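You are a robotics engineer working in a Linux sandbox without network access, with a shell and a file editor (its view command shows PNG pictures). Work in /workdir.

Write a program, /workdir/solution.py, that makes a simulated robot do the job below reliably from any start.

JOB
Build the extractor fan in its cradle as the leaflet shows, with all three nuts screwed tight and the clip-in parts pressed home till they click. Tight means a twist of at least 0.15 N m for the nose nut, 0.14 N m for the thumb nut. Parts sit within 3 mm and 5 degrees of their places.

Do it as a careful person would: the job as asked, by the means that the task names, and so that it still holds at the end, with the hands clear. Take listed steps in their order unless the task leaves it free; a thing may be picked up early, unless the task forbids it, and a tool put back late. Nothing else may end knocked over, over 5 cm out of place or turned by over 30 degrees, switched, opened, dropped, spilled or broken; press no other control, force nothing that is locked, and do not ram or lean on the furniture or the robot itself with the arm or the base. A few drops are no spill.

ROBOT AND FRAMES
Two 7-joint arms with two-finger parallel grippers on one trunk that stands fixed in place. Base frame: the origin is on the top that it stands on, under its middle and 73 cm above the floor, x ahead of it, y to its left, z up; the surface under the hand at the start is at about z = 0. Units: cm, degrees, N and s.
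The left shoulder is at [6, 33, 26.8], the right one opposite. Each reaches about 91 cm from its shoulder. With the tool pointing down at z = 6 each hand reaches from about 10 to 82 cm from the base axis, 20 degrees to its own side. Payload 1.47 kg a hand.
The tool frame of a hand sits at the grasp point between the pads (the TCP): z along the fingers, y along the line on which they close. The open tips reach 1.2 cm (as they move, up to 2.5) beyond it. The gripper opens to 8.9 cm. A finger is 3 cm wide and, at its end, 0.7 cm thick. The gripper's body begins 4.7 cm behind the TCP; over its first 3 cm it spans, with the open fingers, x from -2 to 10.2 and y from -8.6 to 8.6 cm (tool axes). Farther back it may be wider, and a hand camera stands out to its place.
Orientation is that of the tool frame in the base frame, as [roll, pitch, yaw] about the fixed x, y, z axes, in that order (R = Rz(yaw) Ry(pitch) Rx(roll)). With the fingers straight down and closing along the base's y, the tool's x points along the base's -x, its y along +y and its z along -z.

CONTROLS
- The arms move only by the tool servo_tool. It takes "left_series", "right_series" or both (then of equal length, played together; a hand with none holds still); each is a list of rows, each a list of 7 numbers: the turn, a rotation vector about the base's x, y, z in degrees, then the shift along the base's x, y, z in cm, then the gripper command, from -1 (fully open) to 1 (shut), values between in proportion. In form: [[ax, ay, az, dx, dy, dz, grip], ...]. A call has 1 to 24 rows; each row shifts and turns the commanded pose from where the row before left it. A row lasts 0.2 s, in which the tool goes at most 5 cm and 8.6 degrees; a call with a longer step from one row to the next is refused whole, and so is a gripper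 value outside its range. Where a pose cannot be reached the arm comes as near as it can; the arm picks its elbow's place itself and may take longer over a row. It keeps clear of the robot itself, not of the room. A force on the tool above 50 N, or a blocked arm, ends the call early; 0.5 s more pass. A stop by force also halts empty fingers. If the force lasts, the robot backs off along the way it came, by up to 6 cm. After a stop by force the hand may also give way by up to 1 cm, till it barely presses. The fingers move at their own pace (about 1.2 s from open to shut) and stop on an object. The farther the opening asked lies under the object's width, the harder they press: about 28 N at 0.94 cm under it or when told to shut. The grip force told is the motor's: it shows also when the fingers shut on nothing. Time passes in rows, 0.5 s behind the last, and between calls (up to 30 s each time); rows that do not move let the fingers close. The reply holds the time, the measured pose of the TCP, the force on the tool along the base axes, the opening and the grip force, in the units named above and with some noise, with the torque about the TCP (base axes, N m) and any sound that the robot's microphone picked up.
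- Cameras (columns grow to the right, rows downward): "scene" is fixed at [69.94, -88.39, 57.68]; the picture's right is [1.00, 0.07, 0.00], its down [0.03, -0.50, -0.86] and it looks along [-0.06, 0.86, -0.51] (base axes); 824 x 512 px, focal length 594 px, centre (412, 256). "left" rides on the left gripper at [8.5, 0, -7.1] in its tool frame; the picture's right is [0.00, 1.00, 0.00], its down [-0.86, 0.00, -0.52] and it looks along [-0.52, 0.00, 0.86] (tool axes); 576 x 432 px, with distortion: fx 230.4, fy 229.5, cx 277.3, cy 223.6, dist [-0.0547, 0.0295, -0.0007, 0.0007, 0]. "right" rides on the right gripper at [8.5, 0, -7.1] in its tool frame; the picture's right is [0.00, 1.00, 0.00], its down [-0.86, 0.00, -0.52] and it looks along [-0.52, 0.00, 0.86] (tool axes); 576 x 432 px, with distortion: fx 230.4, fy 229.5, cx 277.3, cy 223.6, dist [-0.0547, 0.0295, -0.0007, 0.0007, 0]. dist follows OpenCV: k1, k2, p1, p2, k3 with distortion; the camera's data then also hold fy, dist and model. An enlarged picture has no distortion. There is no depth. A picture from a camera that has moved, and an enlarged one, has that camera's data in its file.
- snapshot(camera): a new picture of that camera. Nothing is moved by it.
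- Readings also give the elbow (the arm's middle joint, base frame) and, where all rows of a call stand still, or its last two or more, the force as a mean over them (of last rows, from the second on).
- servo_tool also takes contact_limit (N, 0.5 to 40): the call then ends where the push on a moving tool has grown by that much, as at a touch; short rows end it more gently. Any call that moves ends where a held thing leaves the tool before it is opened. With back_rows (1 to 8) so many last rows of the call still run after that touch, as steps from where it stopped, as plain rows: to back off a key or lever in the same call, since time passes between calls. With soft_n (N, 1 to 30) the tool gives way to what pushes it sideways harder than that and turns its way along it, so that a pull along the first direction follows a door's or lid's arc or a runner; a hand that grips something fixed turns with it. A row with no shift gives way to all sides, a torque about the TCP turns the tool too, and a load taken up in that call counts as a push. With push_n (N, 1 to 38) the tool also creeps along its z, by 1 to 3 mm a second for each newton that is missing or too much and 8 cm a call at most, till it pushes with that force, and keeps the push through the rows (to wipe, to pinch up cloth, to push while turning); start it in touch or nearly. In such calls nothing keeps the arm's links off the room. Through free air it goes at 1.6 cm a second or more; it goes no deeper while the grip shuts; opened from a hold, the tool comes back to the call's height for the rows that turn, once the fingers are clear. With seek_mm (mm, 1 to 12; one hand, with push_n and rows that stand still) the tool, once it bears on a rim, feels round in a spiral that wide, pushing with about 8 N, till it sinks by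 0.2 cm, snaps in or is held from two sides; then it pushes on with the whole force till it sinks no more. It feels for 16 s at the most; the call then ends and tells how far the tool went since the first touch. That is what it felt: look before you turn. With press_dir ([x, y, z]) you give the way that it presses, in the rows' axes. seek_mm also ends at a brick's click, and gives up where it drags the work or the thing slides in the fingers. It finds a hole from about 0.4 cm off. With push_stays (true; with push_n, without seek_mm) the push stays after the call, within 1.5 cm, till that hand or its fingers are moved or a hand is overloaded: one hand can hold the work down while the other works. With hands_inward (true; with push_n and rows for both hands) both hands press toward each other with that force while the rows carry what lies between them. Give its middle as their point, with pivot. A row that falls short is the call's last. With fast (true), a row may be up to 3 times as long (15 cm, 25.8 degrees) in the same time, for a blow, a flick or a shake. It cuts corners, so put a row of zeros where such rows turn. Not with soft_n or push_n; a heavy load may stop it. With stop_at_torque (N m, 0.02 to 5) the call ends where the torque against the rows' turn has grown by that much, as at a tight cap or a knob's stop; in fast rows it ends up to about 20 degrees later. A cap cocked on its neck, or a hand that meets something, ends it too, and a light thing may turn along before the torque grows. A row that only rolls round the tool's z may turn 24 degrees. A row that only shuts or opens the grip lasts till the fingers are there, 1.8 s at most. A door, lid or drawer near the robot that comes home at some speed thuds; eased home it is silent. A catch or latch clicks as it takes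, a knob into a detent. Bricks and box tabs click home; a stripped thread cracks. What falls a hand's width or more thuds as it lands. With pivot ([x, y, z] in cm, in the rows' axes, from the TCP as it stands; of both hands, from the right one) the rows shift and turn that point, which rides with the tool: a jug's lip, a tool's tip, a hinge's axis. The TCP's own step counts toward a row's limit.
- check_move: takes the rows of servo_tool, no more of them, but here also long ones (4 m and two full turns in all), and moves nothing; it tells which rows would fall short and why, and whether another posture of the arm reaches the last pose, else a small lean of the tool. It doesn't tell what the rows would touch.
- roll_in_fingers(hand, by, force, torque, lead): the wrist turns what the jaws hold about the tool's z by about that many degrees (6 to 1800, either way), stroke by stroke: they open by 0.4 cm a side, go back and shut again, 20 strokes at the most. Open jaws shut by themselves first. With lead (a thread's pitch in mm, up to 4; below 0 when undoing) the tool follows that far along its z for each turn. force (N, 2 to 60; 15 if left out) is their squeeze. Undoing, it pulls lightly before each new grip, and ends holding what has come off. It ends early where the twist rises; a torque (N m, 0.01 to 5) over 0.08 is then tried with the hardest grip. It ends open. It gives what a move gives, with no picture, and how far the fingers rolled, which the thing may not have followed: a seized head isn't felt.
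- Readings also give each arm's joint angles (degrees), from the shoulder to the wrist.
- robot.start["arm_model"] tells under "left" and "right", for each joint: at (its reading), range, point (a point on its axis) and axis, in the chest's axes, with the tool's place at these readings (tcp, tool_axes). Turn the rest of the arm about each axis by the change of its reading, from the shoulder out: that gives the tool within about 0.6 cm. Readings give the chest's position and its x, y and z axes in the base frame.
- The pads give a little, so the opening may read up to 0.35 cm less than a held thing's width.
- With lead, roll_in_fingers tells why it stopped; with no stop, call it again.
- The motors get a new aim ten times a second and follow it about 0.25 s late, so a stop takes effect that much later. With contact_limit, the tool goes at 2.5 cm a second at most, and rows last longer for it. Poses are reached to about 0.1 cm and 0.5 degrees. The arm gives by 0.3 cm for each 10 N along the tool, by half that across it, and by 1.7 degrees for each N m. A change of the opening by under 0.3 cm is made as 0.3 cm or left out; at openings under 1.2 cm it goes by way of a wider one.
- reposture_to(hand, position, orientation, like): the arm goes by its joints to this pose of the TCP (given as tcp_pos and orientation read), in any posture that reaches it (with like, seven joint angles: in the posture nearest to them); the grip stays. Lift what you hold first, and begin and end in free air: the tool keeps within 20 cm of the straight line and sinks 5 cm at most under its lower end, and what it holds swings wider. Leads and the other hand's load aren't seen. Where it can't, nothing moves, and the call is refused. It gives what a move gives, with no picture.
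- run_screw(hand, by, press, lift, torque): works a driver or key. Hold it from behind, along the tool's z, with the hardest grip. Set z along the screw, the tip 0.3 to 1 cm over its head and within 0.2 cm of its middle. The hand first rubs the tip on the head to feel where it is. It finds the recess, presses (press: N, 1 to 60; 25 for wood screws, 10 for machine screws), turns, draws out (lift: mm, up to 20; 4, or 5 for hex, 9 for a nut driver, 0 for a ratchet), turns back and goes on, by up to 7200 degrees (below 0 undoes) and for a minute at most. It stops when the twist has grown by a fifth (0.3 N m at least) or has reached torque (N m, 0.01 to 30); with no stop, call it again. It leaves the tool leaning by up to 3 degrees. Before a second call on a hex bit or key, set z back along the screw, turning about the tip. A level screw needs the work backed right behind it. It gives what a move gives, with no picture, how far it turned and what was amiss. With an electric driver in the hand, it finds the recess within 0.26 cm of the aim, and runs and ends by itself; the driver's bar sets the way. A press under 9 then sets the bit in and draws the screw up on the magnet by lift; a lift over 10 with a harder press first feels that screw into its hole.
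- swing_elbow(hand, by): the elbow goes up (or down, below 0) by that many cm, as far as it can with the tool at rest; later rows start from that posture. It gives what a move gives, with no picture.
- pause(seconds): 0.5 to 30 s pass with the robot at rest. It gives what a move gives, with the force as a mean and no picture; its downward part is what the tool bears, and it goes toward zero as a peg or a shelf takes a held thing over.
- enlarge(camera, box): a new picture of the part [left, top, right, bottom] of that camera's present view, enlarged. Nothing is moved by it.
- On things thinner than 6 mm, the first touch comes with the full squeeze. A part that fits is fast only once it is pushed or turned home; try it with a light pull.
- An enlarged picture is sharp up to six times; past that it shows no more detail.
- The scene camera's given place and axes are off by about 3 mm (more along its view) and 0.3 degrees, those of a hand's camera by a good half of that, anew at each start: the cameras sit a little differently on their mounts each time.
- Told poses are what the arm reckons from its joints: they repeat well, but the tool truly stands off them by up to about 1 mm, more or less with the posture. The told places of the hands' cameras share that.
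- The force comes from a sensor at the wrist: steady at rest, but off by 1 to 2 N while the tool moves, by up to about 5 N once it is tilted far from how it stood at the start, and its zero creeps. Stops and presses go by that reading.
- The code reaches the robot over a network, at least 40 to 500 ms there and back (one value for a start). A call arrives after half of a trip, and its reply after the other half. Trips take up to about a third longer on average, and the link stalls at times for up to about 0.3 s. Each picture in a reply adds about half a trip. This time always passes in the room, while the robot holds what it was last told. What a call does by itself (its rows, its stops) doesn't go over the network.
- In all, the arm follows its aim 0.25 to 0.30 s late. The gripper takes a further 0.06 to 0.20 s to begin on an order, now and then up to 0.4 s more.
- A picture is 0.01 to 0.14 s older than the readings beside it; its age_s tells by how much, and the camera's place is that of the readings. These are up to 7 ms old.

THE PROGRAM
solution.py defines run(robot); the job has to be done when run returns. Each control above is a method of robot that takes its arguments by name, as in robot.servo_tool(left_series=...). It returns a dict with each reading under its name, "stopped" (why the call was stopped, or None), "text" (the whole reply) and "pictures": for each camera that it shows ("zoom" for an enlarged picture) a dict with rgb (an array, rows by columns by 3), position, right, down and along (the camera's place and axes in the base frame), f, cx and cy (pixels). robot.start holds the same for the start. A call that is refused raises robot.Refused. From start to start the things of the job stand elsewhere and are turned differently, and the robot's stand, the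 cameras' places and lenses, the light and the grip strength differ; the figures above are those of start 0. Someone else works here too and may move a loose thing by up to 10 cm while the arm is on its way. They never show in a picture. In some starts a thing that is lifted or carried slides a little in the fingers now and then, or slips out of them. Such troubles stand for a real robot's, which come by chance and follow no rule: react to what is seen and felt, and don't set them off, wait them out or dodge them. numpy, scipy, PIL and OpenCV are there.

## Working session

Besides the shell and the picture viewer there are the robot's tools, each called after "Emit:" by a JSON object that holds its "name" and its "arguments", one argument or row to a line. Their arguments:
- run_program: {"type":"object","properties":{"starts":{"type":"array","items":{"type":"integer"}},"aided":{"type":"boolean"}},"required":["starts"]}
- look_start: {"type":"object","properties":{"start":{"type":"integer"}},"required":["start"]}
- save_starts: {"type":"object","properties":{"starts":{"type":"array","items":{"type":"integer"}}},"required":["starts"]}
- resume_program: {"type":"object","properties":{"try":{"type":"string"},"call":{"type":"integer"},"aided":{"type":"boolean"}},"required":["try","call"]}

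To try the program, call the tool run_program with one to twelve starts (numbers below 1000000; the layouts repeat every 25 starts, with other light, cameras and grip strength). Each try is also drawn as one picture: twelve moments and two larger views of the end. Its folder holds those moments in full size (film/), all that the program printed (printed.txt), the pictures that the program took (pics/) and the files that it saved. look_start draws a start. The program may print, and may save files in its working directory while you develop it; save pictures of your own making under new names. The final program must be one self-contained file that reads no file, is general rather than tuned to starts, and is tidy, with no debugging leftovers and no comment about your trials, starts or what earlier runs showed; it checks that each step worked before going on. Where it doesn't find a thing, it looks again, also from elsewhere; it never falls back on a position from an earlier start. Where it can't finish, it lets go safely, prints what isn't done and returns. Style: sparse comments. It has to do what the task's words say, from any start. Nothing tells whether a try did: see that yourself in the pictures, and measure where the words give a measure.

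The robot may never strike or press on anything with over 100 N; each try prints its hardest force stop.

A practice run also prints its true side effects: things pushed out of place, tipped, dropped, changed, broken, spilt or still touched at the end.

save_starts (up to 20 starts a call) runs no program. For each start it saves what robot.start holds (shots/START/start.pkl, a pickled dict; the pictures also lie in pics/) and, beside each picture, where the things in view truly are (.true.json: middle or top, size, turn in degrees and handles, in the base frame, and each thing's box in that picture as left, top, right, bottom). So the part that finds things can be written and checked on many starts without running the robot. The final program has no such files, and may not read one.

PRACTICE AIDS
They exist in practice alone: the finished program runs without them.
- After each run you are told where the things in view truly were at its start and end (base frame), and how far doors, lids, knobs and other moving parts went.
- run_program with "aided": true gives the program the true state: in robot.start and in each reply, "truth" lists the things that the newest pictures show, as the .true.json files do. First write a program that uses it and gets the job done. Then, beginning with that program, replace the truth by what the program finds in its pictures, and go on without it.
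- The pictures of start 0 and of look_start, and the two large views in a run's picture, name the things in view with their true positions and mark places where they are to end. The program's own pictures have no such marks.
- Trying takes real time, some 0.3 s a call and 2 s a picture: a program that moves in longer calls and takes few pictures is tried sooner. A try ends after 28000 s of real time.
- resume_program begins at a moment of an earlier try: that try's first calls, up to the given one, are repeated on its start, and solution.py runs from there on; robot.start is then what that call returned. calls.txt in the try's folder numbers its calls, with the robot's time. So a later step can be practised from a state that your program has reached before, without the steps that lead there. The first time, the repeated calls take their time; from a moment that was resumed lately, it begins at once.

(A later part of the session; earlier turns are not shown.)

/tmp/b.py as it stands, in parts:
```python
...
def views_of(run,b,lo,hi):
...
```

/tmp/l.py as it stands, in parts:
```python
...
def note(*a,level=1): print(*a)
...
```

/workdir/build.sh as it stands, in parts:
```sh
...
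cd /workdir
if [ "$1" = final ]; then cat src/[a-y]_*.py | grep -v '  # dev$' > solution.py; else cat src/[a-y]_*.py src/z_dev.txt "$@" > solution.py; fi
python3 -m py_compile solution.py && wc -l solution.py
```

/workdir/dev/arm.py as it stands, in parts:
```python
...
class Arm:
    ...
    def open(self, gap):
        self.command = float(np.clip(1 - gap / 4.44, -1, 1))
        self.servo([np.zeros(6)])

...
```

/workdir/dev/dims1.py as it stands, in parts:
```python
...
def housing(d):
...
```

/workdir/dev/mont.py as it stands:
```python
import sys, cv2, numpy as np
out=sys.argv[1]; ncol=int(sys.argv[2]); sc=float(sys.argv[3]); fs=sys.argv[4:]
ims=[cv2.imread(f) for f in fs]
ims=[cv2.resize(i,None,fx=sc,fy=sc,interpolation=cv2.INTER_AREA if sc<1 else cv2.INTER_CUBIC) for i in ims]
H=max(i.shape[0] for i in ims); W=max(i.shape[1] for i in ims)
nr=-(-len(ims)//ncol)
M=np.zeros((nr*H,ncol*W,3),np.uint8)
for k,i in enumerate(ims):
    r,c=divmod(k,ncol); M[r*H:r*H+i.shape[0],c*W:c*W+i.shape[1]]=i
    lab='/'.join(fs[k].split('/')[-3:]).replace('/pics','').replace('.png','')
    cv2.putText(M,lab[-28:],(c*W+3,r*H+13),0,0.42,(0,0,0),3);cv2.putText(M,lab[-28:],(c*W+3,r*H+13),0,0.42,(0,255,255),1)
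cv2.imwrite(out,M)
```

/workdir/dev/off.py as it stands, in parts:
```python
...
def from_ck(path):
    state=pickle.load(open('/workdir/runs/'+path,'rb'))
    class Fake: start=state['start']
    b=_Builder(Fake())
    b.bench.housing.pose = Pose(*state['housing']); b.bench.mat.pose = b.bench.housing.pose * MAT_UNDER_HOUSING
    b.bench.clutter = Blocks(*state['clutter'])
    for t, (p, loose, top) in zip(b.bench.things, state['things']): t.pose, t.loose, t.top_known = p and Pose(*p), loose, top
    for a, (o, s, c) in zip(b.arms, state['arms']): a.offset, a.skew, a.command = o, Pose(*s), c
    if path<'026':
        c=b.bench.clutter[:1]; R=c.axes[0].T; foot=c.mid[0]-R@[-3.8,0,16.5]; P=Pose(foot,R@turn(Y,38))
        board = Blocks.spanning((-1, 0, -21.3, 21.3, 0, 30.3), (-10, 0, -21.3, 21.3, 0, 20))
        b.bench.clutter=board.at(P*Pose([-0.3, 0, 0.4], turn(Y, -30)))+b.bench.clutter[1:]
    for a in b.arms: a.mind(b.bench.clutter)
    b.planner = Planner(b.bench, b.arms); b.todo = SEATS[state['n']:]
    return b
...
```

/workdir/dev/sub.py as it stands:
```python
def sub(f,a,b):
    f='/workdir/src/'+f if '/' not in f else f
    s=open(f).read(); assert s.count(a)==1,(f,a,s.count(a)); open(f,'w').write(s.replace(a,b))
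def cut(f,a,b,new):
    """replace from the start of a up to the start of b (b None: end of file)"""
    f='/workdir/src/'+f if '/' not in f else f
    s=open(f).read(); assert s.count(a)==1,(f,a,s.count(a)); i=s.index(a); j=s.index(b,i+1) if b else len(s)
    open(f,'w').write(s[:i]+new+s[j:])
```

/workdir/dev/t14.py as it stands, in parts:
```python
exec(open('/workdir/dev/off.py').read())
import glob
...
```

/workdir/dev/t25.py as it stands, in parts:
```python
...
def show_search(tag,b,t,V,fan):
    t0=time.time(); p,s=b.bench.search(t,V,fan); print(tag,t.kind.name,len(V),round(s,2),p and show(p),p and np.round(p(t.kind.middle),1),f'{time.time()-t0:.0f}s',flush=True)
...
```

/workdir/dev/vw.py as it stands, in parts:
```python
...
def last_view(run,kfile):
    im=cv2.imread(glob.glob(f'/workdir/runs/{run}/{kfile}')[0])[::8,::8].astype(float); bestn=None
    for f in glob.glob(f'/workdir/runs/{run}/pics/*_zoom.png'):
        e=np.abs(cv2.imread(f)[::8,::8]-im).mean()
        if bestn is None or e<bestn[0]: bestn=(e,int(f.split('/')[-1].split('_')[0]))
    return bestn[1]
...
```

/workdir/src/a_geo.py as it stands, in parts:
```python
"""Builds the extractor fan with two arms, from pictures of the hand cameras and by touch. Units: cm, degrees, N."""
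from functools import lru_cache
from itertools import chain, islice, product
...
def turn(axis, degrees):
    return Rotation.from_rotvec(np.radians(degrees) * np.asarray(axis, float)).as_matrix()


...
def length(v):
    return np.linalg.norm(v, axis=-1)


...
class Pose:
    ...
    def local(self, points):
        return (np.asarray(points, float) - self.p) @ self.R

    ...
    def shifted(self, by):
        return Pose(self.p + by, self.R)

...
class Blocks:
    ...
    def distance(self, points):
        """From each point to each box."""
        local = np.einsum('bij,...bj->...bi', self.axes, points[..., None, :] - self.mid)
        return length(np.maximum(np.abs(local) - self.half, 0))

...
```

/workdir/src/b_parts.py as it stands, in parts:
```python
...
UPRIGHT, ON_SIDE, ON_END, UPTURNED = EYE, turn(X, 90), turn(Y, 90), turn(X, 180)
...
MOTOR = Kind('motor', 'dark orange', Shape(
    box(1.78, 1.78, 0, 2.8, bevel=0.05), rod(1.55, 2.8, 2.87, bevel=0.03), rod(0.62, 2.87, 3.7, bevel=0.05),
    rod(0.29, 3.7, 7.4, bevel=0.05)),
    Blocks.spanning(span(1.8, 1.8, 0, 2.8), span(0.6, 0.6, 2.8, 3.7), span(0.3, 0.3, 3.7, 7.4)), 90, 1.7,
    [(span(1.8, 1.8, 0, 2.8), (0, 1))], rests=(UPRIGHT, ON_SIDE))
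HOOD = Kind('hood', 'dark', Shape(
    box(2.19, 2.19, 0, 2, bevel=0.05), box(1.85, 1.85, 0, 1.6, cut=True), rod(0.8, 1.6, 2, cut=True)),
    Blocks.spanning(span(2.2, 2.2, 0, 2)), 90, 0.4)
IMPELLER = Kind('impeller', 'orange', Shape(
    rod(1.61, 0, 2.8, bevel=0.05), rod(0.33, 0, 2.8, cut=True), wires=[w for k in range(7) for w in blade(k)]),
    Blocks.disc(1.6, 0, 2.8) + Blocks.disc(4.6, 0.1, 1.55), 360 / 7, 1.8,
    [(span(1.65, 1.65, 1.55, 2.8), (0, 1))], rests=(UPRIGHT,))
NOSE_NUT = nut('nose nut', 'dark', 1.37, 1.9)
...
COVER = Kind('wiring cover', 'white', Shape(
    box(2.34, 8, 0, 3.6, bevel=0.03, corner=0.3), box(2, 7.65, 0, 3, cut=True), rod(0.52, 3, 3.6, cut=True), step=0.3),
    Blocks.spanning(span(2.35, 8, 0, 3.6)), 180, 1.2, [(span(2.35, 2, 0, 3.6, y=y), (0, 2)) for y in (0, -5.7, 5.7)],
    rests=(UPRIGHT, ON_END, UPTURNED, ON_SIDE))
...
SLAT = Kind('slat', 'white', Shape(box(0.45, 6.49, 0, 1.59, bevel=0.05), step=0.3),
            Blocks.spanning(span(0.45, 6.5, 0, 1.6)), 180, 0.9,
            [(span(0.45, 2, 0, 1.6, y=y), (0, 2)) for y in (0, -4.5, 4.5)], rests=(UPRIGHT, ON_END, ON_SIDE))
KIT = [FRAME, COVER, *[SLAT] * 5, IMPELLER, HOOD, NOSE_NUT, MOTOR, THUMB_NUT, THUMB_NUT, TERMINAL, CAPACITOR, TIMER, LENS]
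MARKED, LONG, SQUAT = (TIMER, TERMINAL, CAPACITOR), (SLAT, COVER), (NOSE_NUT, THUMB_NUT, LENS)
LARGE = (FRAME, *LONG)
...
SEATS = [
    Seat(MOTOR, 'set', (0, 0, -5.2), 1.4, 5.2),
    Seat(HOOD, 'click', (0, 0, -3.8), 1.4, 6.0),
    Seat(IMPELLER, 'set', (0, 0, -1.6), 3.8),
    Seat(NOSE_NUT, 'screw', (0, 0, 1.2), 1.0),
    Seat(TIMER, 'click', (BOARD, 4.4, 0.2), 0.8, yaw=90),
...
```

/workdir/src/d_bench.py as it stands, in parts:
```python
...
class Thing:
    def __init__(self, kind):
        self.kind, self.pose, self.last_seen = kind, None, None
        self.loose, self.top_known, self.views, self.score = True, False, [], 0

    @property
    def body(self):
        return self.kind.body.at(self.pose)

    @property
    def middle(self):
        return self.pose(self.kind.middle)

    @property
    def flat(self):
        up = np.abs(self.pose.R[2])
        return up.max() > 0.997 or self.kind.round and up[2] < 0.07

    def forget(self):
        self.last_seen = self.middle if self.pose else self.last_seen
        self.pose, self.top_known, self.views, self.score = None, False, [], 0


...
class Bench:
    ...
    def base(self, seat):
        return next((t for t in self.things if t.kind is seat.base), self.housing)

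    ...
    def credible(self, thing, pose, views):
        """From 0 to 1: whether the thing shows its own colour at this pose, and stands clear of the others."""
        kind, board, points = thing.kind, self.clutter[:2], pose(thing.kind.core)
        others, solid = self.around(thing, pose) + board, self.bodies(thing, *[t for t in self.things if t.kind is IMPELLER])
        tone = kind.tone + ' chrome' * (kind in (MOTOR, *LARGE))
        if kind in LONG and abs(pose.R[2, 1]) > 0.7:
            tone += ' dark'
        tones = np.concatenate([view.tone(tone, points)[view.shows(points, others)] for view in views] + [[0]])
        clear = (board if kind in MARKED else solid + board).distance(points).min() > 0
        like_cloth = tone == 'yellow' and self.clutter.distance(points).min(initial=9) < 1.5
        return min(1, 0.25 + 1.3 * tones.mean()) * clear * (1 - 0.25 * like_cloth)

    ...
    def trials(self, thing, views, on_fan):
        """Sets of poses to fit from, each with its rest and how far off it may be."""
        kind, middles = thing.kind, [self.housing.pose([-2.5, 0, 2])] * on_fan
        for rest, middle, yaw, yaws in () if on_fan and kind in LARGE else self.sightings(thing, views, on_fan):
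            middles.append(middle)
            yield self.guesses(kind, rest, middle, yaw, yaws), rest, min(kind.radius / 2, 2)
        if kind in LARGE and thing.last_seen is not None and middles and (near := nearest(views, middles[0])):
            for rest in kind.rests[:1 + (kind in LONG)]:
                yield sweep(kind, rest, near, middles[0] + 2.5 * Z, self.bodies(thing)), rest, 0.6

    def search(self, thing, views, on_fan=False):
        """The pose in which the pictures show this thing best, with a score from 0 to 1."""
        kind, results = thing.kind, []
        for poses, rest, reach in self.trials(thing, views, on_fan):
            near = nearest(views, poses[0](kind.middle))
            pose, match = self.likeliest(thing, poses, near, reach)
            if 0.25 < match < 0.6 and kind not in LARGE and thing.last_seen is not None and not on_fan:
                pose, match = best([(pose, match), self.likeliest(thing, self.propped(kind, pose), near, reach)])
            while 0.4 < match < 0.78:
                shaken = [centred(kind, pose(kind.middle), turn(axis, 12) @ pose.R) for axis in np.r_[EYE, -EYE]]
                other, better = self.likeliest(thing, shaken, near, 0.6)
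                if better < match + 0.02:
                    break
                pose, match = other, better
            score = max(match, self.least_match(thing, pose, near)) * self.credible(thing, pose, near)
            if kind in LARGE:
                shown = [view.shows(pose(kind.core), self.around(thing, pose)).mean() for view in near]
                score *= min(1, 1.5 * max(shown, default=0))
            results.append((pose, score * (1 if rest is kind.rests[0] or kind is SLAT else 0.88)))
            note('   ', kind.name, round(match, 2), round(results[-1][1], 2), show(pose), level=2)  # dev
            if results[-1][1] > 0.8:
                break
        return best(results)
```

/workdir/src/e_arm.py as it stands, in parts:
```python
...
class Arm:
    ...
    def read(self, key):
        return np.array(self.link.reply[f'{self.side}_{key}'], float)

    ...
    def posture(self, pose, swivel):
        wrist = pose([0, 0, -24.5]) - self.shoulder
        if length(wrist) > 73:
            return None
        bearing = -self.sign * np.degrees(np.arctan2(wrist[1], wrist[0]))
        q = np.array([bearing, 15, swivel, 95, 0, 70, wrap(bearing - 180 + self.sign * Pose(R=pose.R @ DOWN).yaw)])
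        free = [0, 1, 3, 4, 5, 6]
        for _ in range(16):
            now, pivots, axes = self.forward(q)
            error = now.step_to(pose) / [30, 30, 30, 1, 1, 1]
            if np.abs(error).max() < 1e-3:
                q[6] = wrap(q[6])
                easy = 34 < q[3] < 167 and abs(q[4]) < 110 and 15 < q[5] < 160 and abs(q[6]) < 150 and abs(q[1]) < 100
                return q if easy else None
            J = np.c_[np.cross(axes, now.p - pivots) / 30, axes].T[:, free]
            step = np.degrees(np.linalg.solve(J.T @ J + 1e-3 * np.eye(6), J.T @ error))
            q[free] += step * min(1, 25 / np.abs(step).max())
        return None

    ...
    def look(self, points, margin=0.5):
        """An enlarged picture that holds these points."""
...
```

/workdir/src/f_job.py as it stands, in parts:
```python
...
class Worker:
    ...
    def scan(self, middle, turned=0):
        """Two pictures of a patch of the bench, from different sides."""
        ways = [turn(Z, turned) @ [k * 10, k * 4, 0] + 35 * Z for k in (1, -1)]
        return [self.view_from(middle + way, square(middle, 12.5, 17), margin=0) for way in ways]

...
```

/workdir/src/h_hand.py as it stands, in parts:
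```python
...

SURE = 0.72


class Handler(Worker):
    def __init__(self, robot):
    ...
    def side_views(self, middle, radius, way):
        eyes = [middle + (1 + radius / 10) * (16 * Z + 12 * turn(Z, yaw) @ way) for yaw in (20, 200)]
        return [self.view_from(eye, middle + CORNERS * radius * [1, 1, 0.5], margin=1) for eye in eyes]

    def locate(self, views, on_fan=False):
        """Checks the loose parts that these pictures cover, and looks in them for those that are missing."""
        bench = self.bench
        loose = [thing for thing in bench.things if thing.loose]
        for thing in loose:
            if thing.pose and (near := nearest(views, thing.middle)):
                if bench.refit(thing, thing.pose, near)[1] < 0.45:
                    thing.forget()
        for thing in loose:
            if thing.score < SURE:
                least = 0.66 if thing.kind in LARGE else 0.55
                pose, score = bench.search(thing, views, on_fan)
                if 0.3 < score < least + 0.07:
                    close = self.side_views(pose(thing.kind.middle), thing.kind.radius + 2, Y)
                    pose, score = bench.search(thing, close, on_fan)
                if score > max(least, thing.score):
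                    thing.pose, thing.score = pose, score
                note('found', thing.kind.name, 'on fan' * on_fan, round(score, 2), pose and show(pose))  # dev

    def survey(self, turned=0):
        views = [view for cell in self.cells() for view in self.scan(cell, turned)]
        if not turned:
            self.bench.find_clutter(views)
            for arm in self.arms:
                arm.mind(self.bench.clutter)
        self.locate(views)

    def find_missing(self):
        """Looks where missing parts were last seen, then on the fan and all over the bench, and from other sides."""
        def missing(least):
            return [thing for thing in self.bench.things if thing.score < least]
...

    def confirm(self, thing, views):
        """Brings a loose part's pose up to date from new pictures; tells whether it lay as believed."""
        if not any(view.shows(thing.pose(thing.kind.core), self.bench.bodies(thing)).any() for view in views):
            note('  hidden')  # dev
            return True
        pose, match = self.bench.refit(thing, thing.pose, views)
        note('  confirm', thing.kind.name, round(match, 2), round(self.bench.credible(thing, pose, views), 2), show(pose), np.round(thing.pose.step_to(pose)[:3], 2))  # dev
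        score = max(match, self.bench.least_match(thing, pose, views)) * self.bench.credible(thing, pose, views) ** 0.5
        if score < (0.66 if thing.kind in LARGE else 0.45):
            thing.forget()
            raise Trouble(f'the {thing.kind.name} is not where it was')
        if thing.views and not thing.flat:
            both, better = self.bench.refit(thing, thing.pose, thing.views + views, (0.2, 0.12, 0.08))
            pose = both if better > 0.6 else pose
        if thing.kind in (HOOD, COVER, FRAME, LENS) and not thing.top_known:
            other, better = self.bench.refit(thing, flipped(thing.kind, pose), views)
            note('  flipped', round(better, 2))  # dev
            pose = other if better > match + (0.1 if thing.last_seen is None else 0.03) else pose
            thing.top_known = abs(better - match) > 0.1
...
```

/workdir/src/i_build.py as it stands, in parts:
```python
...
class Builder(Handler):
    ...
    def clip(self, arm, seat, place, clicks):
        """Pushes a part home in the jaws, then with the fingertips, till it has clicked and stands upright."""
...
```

```bash
cd /workdir; sed -n '/== step 7/,/== step 9/p' runs/044_start60/log.txt | cut -c1-150 | head -100; python3 - <<'E'
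import glob,re,collections
c=collections.Counter()
for f in sorted(glob.glob('/workdir/runs/0[2-4]*/log.txt')):
    L=open(f).read().splitlines(); last=None
    for i,l in enumerate(L):
        m=re.match(r'\s+took (.*) (left|right)',l)
        if m: last=(m.group(1),i)
        if 'held thing left' in l and last:
            between=[x.split()[0] for x in L[last[1]+1:i]]
            c[(l.split()[1],' '.join(dict.fromkeys(between)))]+=1
for k,v in c.most_common(): print(v,k)
E
```

```text
== step 7 wiring cover call 544 t=860
t=860 wiring cover right slack 0.6 lean 0 -> None
  confirm wiring cover 0.94 1.0 [ 61.22 -37.36   1.22] [-0.  -0.   1.7] [0.02 0.04 0.02]
  flipped 0.49
  took wiring cover right 4.68 4.7
    stopped: reposture_to stopped (right hand): the held thing left the tool; the commanded pose is now the measured one
    ['heard: thud']
TROUBLE the right arm was stopped on its way
found wiring cover  0.67 [ 53.05 -38.49   3.78] [170.   79.3 173.2]
found pilot lens  0.28 [ 52.69 -45.     1.38] [ -7.3 -38.7 -13. ]
found pilot lens on fan 0 None
found wiring cover  0.73 [ 55.42 -38.36   5.58] [179.8  26.8   3.3]
found pilot lens  0.62 [ 52.12 -44.88   1.19] [-0.  -0.   1.2]
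  confirm wiring cover 0.86 1.0 [ 55.38 -38.35   5.57] [179.7  23.8   3.3] [-0.04  0.01 -0.01]
  flipped 0.82
t=992 wiring cover right slack 0.6 lean 41 -> [ 43.96 -48.88   9.19] [ 90.   -0.  -20.4]
  confirm wiring cover 0.88 1.0 [ 55.28 -38.29   5.5 ] [180.   23.9   3.3] [-0.1   0.06 -0.07]
  flipped 0.79
  took wiring cover right 4.68 4.7
  hold 0.74 [ 0.2 -0.1 -0. ] [-0.   0.2 -0.4] | slid 0.74 [ 0.03 -0.03  0.16] [ 0.4  0.2 -0.1]
  down [0.04 0.04 0.31]
  confirm wiring cover 0.86 1.0 [ 43.96 -48.82   9.25] [ 90.   -0.2 -20.7] [-0.05  0.01  0.05]
  flipped 0.88
t=1022 wiring cover right slack 0.6 lean 35 -> [ 59.33 -44.55   1.19] [0.  0.  9.5]
  confirm wiring cover 0.92 1.0 [ 43.92 -48.8    9.21] [ 90.    0.  -20.7] [-0.05  0.03 -0.04]
  flipped 0.45
  took wiring cover right 4.63 4.7
  hold 0.67 [ 0.13 -0.01  0.  ] [0.  0.2 0.1] | slid 0.66 [0.1  0.04 0.07] [0.4 0.6 0. ]
TROUBLE the spot is not bare
  hold 0.66 [-0.11  0.09  0.  ] [-0.1 -0.1  0.2] | slid 0.65 [-0.    0.07 -0.1 ] [-0.3 -1.3  0.2]
  down [ 0.02 -0.01  0.27]
  confirm wiring cover 0.28 1.0 [ 42.22 -51.47   8.12] [ 53.9   1.5 122.5] [ 0.13 -0.16  0.15]
TROUBLE the wiring cover is not where it was
found wiring cover  0.93 [ 39.27 -53.06   1.26] [ -0.   -0.  120.5]
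t=1073 wiring cover right slack 0.6 lean 0 -> None
  confirm wiring cover 0.95 1.0 [ 39.23 -53.01   1.2 ] [ -0.    0.  120.5] [-0.04  0.05 -0.06]
  flipped 0.49
  took wiring cover right 4.68 4.7
  hold 0.84 [ 0.22 -0.04  0.  ] [-0.  -0.1  0.2] | slid 0.84 [-0.    0.09  0.3 ] [0.1 0.1 0.3]
  base 0.91 [-0.02  0.    0.04] [-0.06  0.1  -0.06]
  lowered 1.33 of 1.0 [0.   0.01] [ 0.7  0.  -3.8] [-0.11  0.03  0.03]
   pushed 5 [ 39.79 -12.78  11.91] [-1.4 -0.9  5. ] [0.17 0.06 0.01]
   wiggled [ 39.8  -12.79  11.88] [-1.4 -0.2  3.2] [0.22 0.03 0.08]
   pushed 11 [ 39.8  -12.79  11.88] [-2.1 -0.2 12.5] [-0.41  0.4  -0.14]
   wiggled [ 39.88 -12.83  11.85] [-1.7 -1.7 11.9] [ 0.08  0.08 -0.13]
  firmer 1.29 [ 0.09 -0.12] [ 1.   0.1 -3.8]
  lifted 1.6 [ 0.6  0.2 -5. ]
  hold 0.73 [0.17 0.1  0.  ] [ 0.  -0.2  0. ] | slid 0.63 [ 0.   0.1 -0.1] [0.1 0.1 0.1]
  base 0.9 [0.04 0.02 0.04] [-0.08  0.09  0.1 ]
  lowered 0.95 of 1.0 [0.02 0.1 ] [-0.2  0.2  0.9] [-0.01  0.    0.01]
   pushed 5 [ 39.68 -12.93  11.74] [-0.6  0.2  3.2] [ 0.2  -0.04  0.04]
   pushed 5 [ 39.7  -12.86  11.67] [-0.9 -1.5  5.6] [ 0.28 -0.07  0.03]
  firmer 0.82 [-0.    0.07] [0.3 0.8 3.2]
   pushed 12 [ 39.68 -13.    11.49] [-0.9 -1.   8.1] [0.54 0.03 0.09]
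   pushed 12 [ 39.62 -12.96  11.32] [ 0.9 -3.   8.8] [0.47 0.17 0.  ]
   pushed 12 [ 39.63 -12.95  11.31] [-1.9 -3.1 13.4] [0.4  0.15 0.01]
   wiggled [ 39.69 -12.97  11.31] [-2.2 -2.2 13.3] [ 0.17  0.07 -0.03]
   pushed 26 [ 39.67 -12.96  11.31] [ 1.3 -1.  18.9] [-0.16  0.36  0.01]
   pushed 26 [ 39.66 -12.96  11.29] [-3.2 -1.2 29. ] [-0.23  0.4  -0.06]
  relaxed [ 39.58 -13.03  11.26] [0.6 0.1 1.9]
  verify 0.56 [-0.01  0.02  0.11] [-1.6  0.9 -0.1] TRUE [39.7, -13.1, 9.4] yaw 90.0 tilt 4
  pressing [0.07 0.11 0.61]
   pushed 46 [ 39.81 -12.49  13.73] [-3.1 -1.7 10.1] [0.08 0.13 0.03]
   pushed 46 [ 39.79 -12.51  13.74] [-2.5 -2.5 16.5] [0.16 0.09 0.05]
   pushed 46 [ 39.78 -12.52  13.72] [-4.1 -2.5 24.6] [0.29 0.09 0.02]
   pushed 46 [ 39.77 -12.53  13.71] [-3.5 -3.4 30.6] [0.34 0.1  0.03]
   pushed 46 [ 39.76 -12.54  13.69] [-5.7 -6.9 40.2] [0.4  0.17 0.06]
   pushed 46 [ 39.74 -12.56  13.66] [-5.7 -6.2 46.5] [0.48 0.18 0.04]
  relaxed [ 39.72 -12.73  13.75] [-1.3 -0.5  2.5]
  verify 0.61 [-0.01  0.02  0.06] [-2.2 -1.  -0.4] TRUE [39.7, -13.1, 9.4] yaw 90.0 tilt 4
  pressing [0.01 0.07 0.89]
   pushed 20 [39.83 -8.44 14.03] [-1.7 -0.8  9.5] [0.03 0.02 0.04]
   pushed 20 [39.81 -8.46 14.01] [ 1.9  0.9 13.8] [ 0.15 -0.01  0.02]
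   pushed 20 [39.8  -8.47 14.  ] [-0.7 -0.8 21.1] [0.25 0.04 0.03]
  relaxed [39.72 -8.56 14.04] [-1.5 -1.   3.8]
  verify 0.62 [-0.01  0.02 -0.03] [-2.6 -1.4 -0.3] TRUE [39.7, -13.2, 9.4] yaw 90.0 tilt 4
  pressing [0.02 0.01 0.37]
   pushed 46 [ 39.87 -16.54  13.48] [-3.1 -1.8 10.2] [0.05 0.09 0.05]
   pushed 46 [ 39.85 -16.56  13.47] [ 0.6 -2.2 15.6] [ 0.11 -0.02  0.07]
   pushed 46 [ 39.83 -16.58  13.45] [ 0.1 -0.7 23.1] [0.3  0.   0.01]
   pushed 46 [ 39.82 -16.59  13.44] [-2.3 -3.5 32.8] [0.33 0.09 0.01]
   pushed 46 [ 39.77 -16.58  13.42] [ 0.6 -2.5 37.6] [ 0.49 -0.01 -0.02]
   pushed 46 [ 39.77 -16.59  13.41] [-3.6 -3.9 47.5] [ 0.6   0.08 -0.03]
  relaxed [ 39.88 -16.59  13.5 ] [ 0.  -0.3  0.4]
   pushed 12 [ 39.74 -12.98  10.84] [-1.3  0.1  8.1] [0.04 0.04 0.03]
   pushed 12 [ 39.74 -12.98  10.83] [-0.3 -0.1 12.7] [-0.5   0.16 -0.05]
   wiggled [ 39.72 -13.04  10.84] [-0.6 -2.8 13.5] [-0.16  0.3  -0.11]
   pushed 26 [ 39.7  -13.02  10.83] [-1.5  0.7 21. ] [-0.43  0.46 -0.07]
   pushed 26 [ 39.7  -13.03  10.82] [-1.5  0.5 24.3] [-0.23  0.4  -0.11]
   pushed 26 [ 39.69 -13.03  10.81] [-1.6 -1.8 26.8] [-0.16  0.43  0.06]
  relaxed [ 39.65 -13.07  10.86] [-0.5  0.1 -0.8]
  verify 0.55 [-0.    0.03  0.11] [-0.6  1.9  0.1] TRUE [39.7, -13.3, 9.4] yaw 90.0 tilt 4
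  pressing [0.09 0.02 0.63]
   pushed 46 [ 39.86 -12.56  13.76] [-2.3 -1.1  9.2] [0.05 0.07 0.04]
   pushed 46 [ 39.84 -12.57  13.75] [-2.3 -2.4 16.2] [0.16 0.08 0.05]
   pushed 46 [ 39.83 -12.58  13.73] [-2.6 -3.7 24.9] [0.24 0.09 0.07]
   pushed 46 [ 39.78 -12.61  13.72] [-2.3 -2.  31.6] [0.37 0.1  0.04]
   pushed 46 [ 39.77 -12.62  13.71] [-3.6 -5.2 38.8] [0.46 0.13 0.06]
   pushed 46 [ 39.76 -12.64  13.69] [-4.3 -5.  45.3] [0.6  0.14 0.03]
  relaxed [ 39.66 -12.68  13.78] [-1.7 -1.4  4.8]
31 ('servo_tool', '')
20 ('reposture_to', '')
3 ('servo_tool', 'hold')
2 ('servo_tool', "hold base lowered pushed verify ['heard: pressed")
2 ('servo_tool', "hold base lowered pushed verify pressing ['heard:")
1 ('servo_tool', "hold base lowered pushed ['heard:")
1 ('reposture_to', 'hold base TROUBLE')
1 ('reposture_to', "['heard:")
1 ('servo_tool', "hold base lowered pushed firmer lifted relaxed verify pressing ['heard:")
1 ('servo_tool', 'stopped: TROUBLE')
1 ('servo_tool', 'TROUBLE')
1 ('servo_tool', "hold base lowered pushed firmer relaxed verify pressing ['heard: == confirm top t=729")
1 ('servo_tool', "hold base lowered pushed relaxed verify pressing ['heard:")
```

```bash
cd /workdir; sed -n '/== step 7/,/== step 9/p' runs/044_start60/log.txt | cut -c1-150 | sed -n '101,200p' | grep -v pushed; cd runs/044_start60; ls k0* | grep cover | tr '\n' ' '; python3 /workdir/dev/mont.py /tmp/o.png 3 0.9 $(ls k0*cover* | sed -n '3,11p')
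```

```text
  verify 0.59 [-0.01  0.04  0.  ] [-2.2 -1.1 -0.5] TRUE [39.7, -13.3, 9.4] yaw 90.0 tilt 4
  pressing [-0.05 -0.04  0.9 ]
  relaxed [39.73 -8.57 14.04] [ 0.2 -0.2  0. ]
  verify 0.6 [-0.    0.06 -0.08] [-2.   0.4 -0.2] TRUE [39.7, -13.3, 9.4] yaw 90.0 tilt 4
  pressing [-0.02  0.06  0.36]
  relaxed [ 39.83 -16.62  13.49] [ 0.3 -0.4  0.5]
   wiggled [ 39.75 -13.    10.82] [-0.4 -1.  11.5] [ 0.12  0.24 -0.09]
  relaxed [ 39.74 -12.99  10.85] [0.  0.1 0.8]
  verify 0.55 [0.   0.02 0.1 ] [ 0.4  1.2 -0.2] TRUE [39.8, -13.4, 9.4] yaw 90.0 tilt 4
  pressing [0.02 0.01 0.63]
  relaxed [ 39.69 -12.6   13.78] [ 0.  -0.4  0.8]
  verify 0.56 [0.   0.03 0.04] [ 0.  -0.2 -0.1] TRUE [39.8, -13.5, 9.4] yaw 90.0 tilt 4
  pressing [ 0.08 -0.01  0.91]
  relaxed [39.73 -8.64 14.03] [0.7 0.7 0.6]
  verify 0.52 [ 0.01  0.09 -0.12] [-3.1  2.1  0.2] TRUE [39.8, -13.5, 9.4] yaw 91.0 tilt 4
  pressing [ 0.01 -0.    0.36]
  relaxed [ 39.85 -16.63  13.5 ] [-0.3  0.3  0.4]
TROUBLE the wiring cover has not clicked
t=1339 wiring cover right slack 0.6 lean 0 -> None
  confirm wiring cover 0.74 1.0 [ 39.79 -13.04   7.68] [1.5 0.4 0. ] [ 0.04 -0.49  0.55]
t=1342 wiring cover right slack 0.6 lean 1 -> None
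  confirm wiring cover 0.83 1.0 [ 39.82 -13.2    7.6 ] [ 2.  -0.3  0.1] [ 0.03 -0.17 -0.08]
  took wiring cover right 4.68 4.7
  hold 0.88 [-0.2   0.07 -0.  ] [0.  1.2 0.1] | slid 0.74 [-0.    0.01 -0.17] [0.5 0.4 0.6]
  base 0.9 [0.04 0.11 0.03] [-0.03  0.09 -0.14]
  lowered 0.14 of 1.0 [0.06 0.02] [ 0.2 -0.3  1.2] [-0.05  0.01  0.03]
    ['heard: snap']
   wiggled [ 39.69 -12.18  10.53] [-1.1  0.4  9.8] [-0.36  0.05 -0.01]
  relaxed [ 39.69 -12.18  10.53] [ 1.9 -1.7  0.7]
  verify 0.89 [0.02 0.02 0.03] [-0.1 -0.2 -0.2] TRUE [39.8, -12.4, 8.9] yaw 90.0 tilt 0
== step 8 front frame call 852 t=1374
t=1374 front frame right slack 0.6 lean 0 -> None
  confirm front frame 0.96 1.0 [ 42.83 -30.19   1.19] [-0.  -0.  90.3] [-0.1   0.12 -0.02]
  took front frame right 1.79 1.8
  hold 0.94 [-0.07  0.07 -0.  ] [ 0.2 -0.   0.2] | slid 0.93 [-0.04  0.08 -0.06] [-0.   0.   0.2]
  base 0.95 [0.08 0.12 0.01] [ 0.01 -0.01 -0.09]
  lowered -0.04 of 5.4 [0.09 0.  ] [0.4 0.2 0.6] [ 0.03 -0.03  0.01]
  verify 0.91 [0.04 0.01 0.  ] [ 0.1 -0.2  0.3] TRUE [50.4, -12.4, 9.3] yaw 90.0 tilt 0
== step 9 thumb nut call 879 t=1415
k032_hold_cover.jpg k033_hold_cover.jpg k034_hold_cover.jpg k035_hold_cover.jpg k037_hold_cover.jpg k039_verify_cover.jpg k040_verify_cover.jpg k041_verify_cover.jpg k042_verify_cover.jpg k043_verify_cover.jpg k044_verify_cover.jpg k045_verify_cover.jpg k046_verify_cover.jpg k047_verify_cover.jpg k048_hold_cover.jpg k050_verify_cover.jpg k064_base_cover.jpg k066_base_cover.jpg 
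```

View /tmp/o.png

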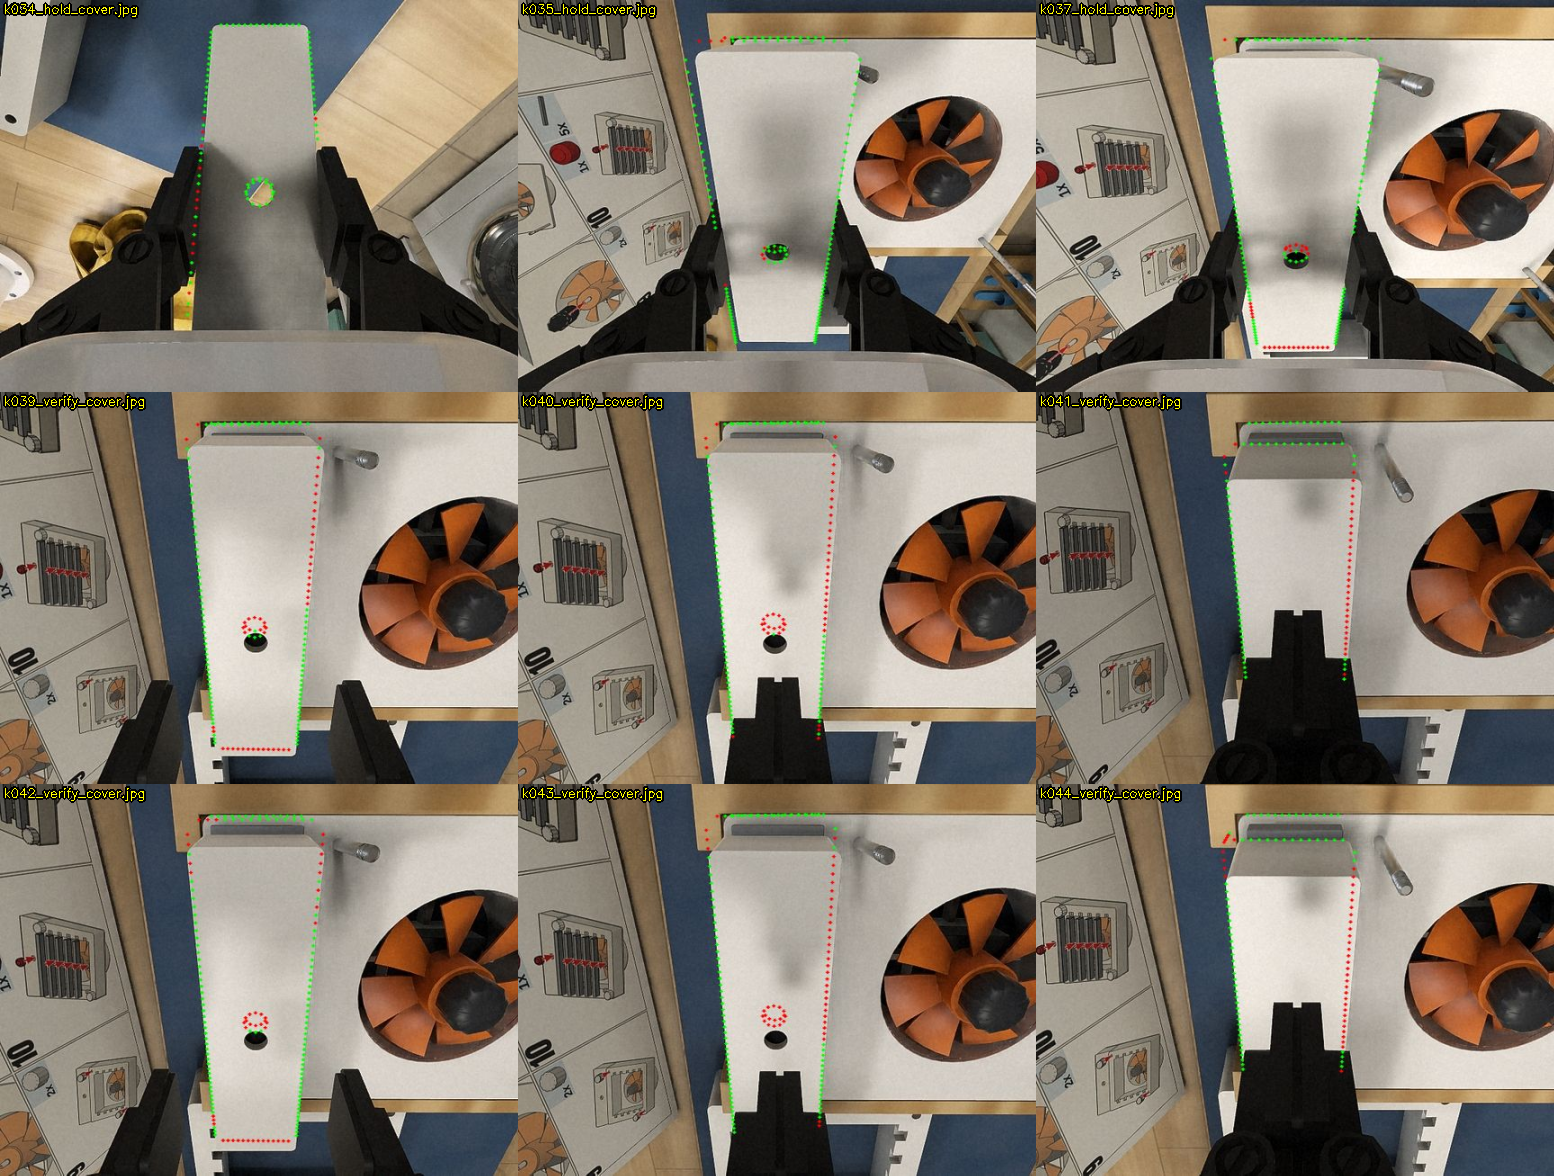

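```bash
cd /workdir; cat > /tmp/p.py <<'E'
exec(open('/workdir/dev/sub.py').read())
sub('a_geo.py','from functools import','from contextlib import suppress\nfrom functools import')
sub('d_bench.py','''        self.loose, self.top_known, self.views, self.score = True, False, [], 0
''','''        self.loose, self.top_known, self.views = kind in KIT, False, []
        self.score, self.refuted = 0, []
''')
sub('d_bench.py','''    def forget(self):''','''    @property
    def enough(self):
        """The score from which a find needs no further look."""
        return 0.62 if self.last_seen is None and self.kind not in LARGE else 0.72

    def forget(self):''')
sub('d_bench.py','''        clear = (board if kind in MARKED else solid + board).distance(points).min() > 0
''','''        clear = (board if kind in (HOOD, COVER, *MARKED) else solid + board).distance(points).min() > 0
''')
sub('d_bench.py','''        if kind in LARGE and thing.last_seen is not None and middles and''','''        for seat in SEATS if on_fan else ():
            if seat.kind is kind and not self.base(seat).loose:
                yield [self.base(seat).pose * seat.pose.shifted(rise * Z) for rise in (0, 0.5, 1)], UPRIGHT, 0.6
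        if kind in LARGE and thing.last_seen is not None and middles and''')
sub('d_bench.py','''            results.append((pose, score * (1 if rest is kind.rests[0] or kind is SLAT else 0.88)))
''','''            if rest is not kind.rests[0] and kind is not SLAT:
                score *= 0.88 if thing.last_seen is None else 0.95
            results.append((pose, score * 0.6 ** sum(length(pose(kind.middle) - p) < 0.7 for p in thing.refuted)))
''')
sub('h_hand.py','''SURE = 0.72


''','')
cut('h_hand.py','''            if thing.score < SURE:
                least''',"                note('found'",'''            if thing.score < thing.enough:
                pose, score = bench.search(thing, views, on_fan)
                if 0.3 < score < thing.enough:
                    with suppress(Trouble):
                        close = self.side_views(pose(thing.kind.middle), thing.kind.radius + 2, Y)
                        pose, score = bench.search(thing, close, on_fan)
                if score > max(0.62 if thing.kind in LARGE else 0.47, thing.score):
                    thing.pose, thing.score = pose, score
''')
cut('h_hand.py','''        def missing(least):''','    def confirm(','''        def missing(most=1):
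            return [thing for thing in self.bench.things if thing.score < min(thing.enough, most)]
        for thing in missing():
            if thing.last_seen is not None and thing in missing():
                mat = self.bench.mat.pose
                self.locate(self.scan(mat(np.clip(mat.local(thing.last_seen), [-13, -36, 0], [13, 36, 0])), 60))
        for turned, most in ((0, 1), (90, 0.55)):
            if any(thing.last_seen is not None for thing in missing(most)):
                views = self.side_views(self.bench.housing.pose([-2.5, 0, 2]), 9, turn(Z, turned) @ [0, 0.6, 0])
                self.locate(views, on_fan=True)
            if missing(most):
                self.survey(turned)
        for thing in self.bench.things:
            thing.score = 1 if thing.pose else 0

''')
sub('h_hand.py','''        if score < (0.66 if thing.kind in LARGE else 0.45):
''','''        if score < (0.66 if thing.kind in LARGE else 0.45):
            thing.refuted += [thing.middle] * bool(score < 0.3)
''')
sub('e_arm.py','''        if length(wrist) > 73:
''','''        if length(wrist) > 73 or wrist[0] < 6:
''')
sub('z_dev.txt',"t.pose, t.loose, t.top_known = p and Pose(*p), loose, top","t.pose, t.loose, t.top_known, t.score = p and Pose(*p), loose, top, float(bool(p))")
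sub('/workdir/dev/off.py',"t.pose, t.loose, t.top_known = p and Pose(*p), loose, top","t.pose, t.loose, t.top_known, t.score = p and Pose(*p), loose, top, float(bool(p))")
E
python3 /tmp/p.py; ./build.sh; cat > dev/t26.py <<'E'
exec(open('/workdir/dev/t25.py').read().split("\nif __name__")[0])
# phantom scores at the seat, and scores of seated parts, from single verify pictures
for run in ('044_start58','044_start66','044_start70'):
    for ck,k,kinds in ((1,'k*verify_motor*',(HOOD,MOTOR,IMPELLER)),(2,'k*verify_hood*',(HOOD,IMPELLER,NOSE_NUT))):
        for kind in kinds:
            b=from_ck(f'{run}/ck{ck:02d}.pkl'); n=last_view(run,k); V=views_of(run,b,n,n)
            t=next(t for t in b.bench.things if t.kind is kind); tag='absent' if t.loose else 'seated'; t.forget(); t.loose=True
            show_search(f'{run} {ck} {tag}',b,t,V,True)
E
python3 dev/t26.py & python3 dev/t25.py > /tmp/t25.out; wait; cat /tmp/t25.out
```

```text
2038 solution.py
044_start58 1 absent hood 1 0.57 [60.23 -7.41  7.76] [-26.1   7.   65.9] [59.9 -7.1  8.7] 9s
044_start58 1 seated motor 1 0.84 [54.78 -7.29  1.2 ] [-0.   0.1 -0.4] [54.8 -7.3  2.8] 15s
044_start58 1 absent impeller 1 0.09 [55.77 -7.29  6.76] [ 0.7 -1.  -0.8] [55.8 -7.3  7.7] 0s
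044_start58 2 seated hood 1 0.92 [55.04 -7.23  3.15] [-0.3 -0.4 -0.2] [55.  -7.2  4.1] 8s
044_start58 2 absent impeller 1 0.08 [54.93 -7.64  6.67] [ 4.7 -0.8 -2.3] [54.9 -7.7  7.6] 0s
044_start58 2 absent nose nut 1 0.63 [58.2  -7.35  9.28] [  86.2    0.3 -178.9] [58.2 -6.4  9.3] 4s
044_start66 1 absent hood 1 0.14 [55.05 -7.09  3.54] [-4.   4.1  0.6] [55.1 -7.   4.5] 1s
044_start66 1 seated motor 1 0.82 [55.   -7.47  1.19] [0.  0.  1.2] [55.  -7.5  2.8] 5s
044_start66 1 absent impeller 1 0.09 [55.87 -7.55  6.6 ] [ 1.1 -1.2  0.4] [55.9 -7.6  7.5] 0s
044_start66 2 seated hood 1 0.23 [55.13 -7.52  2.92] [-0.4 -0.6  0.3] [55.1 -7.5  3.9] 1s
044_start66 2 absent impeller 1 0.07 [55.6  -7.55  5.42] [-0.5  1.8 -0.6] [55.6 -7.5  6.4] 0s
044_start66 2 absent nose nut 1 0.25 [58.5  -6.06  8.79] [ 89.1 -25.   -0.1] [58.5 -7.   8.8] 1s
044_start70 1 absent hood 1 0.17 [54.82 -6.98  2.9 ] [ 7.6  0.6 -0.5] [54.8 -7.1  3.9] 1s
044_start70 1 seated motor 1 0.86 [55.39 -7.04  2.39] [0.2 0.9 0.6] [55.4 -7.   4. ] 5s
044_start70 1 absent impeller 1 0.32 [55.67 -7.25  5.46] [-0.8  0.6  1.1] [55.7 -7.2  6.4] 0s
044_start70 2 seated hood 1 0.22 [55.4  -7.08  3.9 ] [ 0.2 -0.9  0.5] [55.4 -7.1  4.9] 1s
044_start70 2 absent impeller 1 0.08 [55.87 -7.26  5.51] [ 1.  -4.1 -1. ] [55.8 -7.3  6.4] 0s
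044_start70 2 absent nose nut 1 0.09 [54.98 -8.12  8.75] [-4.6 -2.8 -0.1] [54.9 -8.   9.7] 0s
on fan front frame 2 0.88 [55.98 -9.75 10.08] [ -2.8 -20.   -0.9] [55.2 -9.6 12.1] 10s
on fan front frame 2 0.93 [55.86 -9.87 10.21] [ -2.9 -19.8  -1.2] [55.1 -9.7 12.3] 9s
on fan front frame 2 0.87 [55.99 -9.74 10.07] [ -2.7 -20.   -0.9] [55.2 -9.6 12.1] 10s
absent front frame 2 0.03 [ 56.2  -24.41   1.01] [ -2.6   3.3 -93.2] [ 56.3 -24.5   3.2] 18s
absent front frame 12 0.16 [63.53 -5.15 10.21] [-178.1   64.9 -177.9] [65.5 -5.1  9.3] 17s
absent front frame 16 0.0 [ 54.67 -14.71   9.01] [  89.1  -22.4 -109.7] [ 52.6 -14.    9. ] 16s
cradle front frame 2 0.96 [ 49.86 -25.16   4.32] [ -0.1 -22.6 104.7] [ 50.1 -26.    6.4] 17s
cradle front frame 11 0.73 [ 49.85 -25.18   4.27] [ -0.2 -22.7 104.6] [ 50.1 -26.    6.3] 20s
absent fan front frame 2 0.24 [55.38 -7.54  7.38] [ 0.  -0.5  0.1] [55.4 -7.5  9.6] 8s
043_start38 1
seated [55.2 -7.5  9.3] front frame 2 0.66 [55.39 -7.74  7.67] [-1.3  0.4 -0. ] [55.4 -7.7  9.9] 10s
seated [44.6 -7.5  8.9] wiring cover 2 0.87 [44.66 -7.42  7.31] [-0.9  2.2  0.5] [44.7 -7.4  9.1] 1s
seated [55.2 -7.5 11.6] slat 2 0.79 [55.3  -7.69 11.84] [   0.9    1.2 -179.8] [55.3 -7.7 12.6] 17s
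seated [60.2 -7.6 11.6] slat 2 0.71 [60.08 -7.44 12.09] [  1.4   0.7 179.6] [60.1 -7.4 12.9] 17s
seated [57.7 -7.5 11.6] slat 2 0.81 [57.73 -8.17 11.92] [  1.4   1.6 179.8] [57.7 -8.1 12.7] 1s
seated [52.7 -7.5 11.6] slat 2 0.83 [52.85 -7.68 11.69] [   0.5    0.4 -180. ] [52.8 -7.7 12.5] 2s
absent slat 2 0.47 [53.24 -8.15 13.08] [-161.8   85.2 -161.7] [54.  -8.1 13. ] 17s
044_start61 2
seated [55.2 -7.5  9.2] front frame 2 0.73 [55.23 -7.61  7.17] [-0.6  0.2  0.1] [55.2 -7.6  9.4] 10s
seated [44.6 -7.6  8.9] wiring cover 2 0.77 [45.05 -7.68  7.93] [ 0.2 -1.   0.2] [45.  -7.7  9.7] 15s
absent slat 2 0.72 [49.44 -7.67 10.24] [  -1.    -4.7 -179.9] [49.5 -7.7 11. ] 18s
044_start60 1
absent front frame 2 0.32 [ 49.9  -12.6    7.67] [0.  1.  0.2] [ 49.9 -12.6   9.9] 10s
absent wiring cover 2 0.64 [ 37.85 -10.87   9.94] [-174.9   79.7 -174.6] [ 39.6 -10.9   9.6] 15s
absent slat 2 0.52 [39.2  -8.61 14.9 ] [ 2.9 10.5  0.1] [39.3 -8.7 15.7] 15s
```

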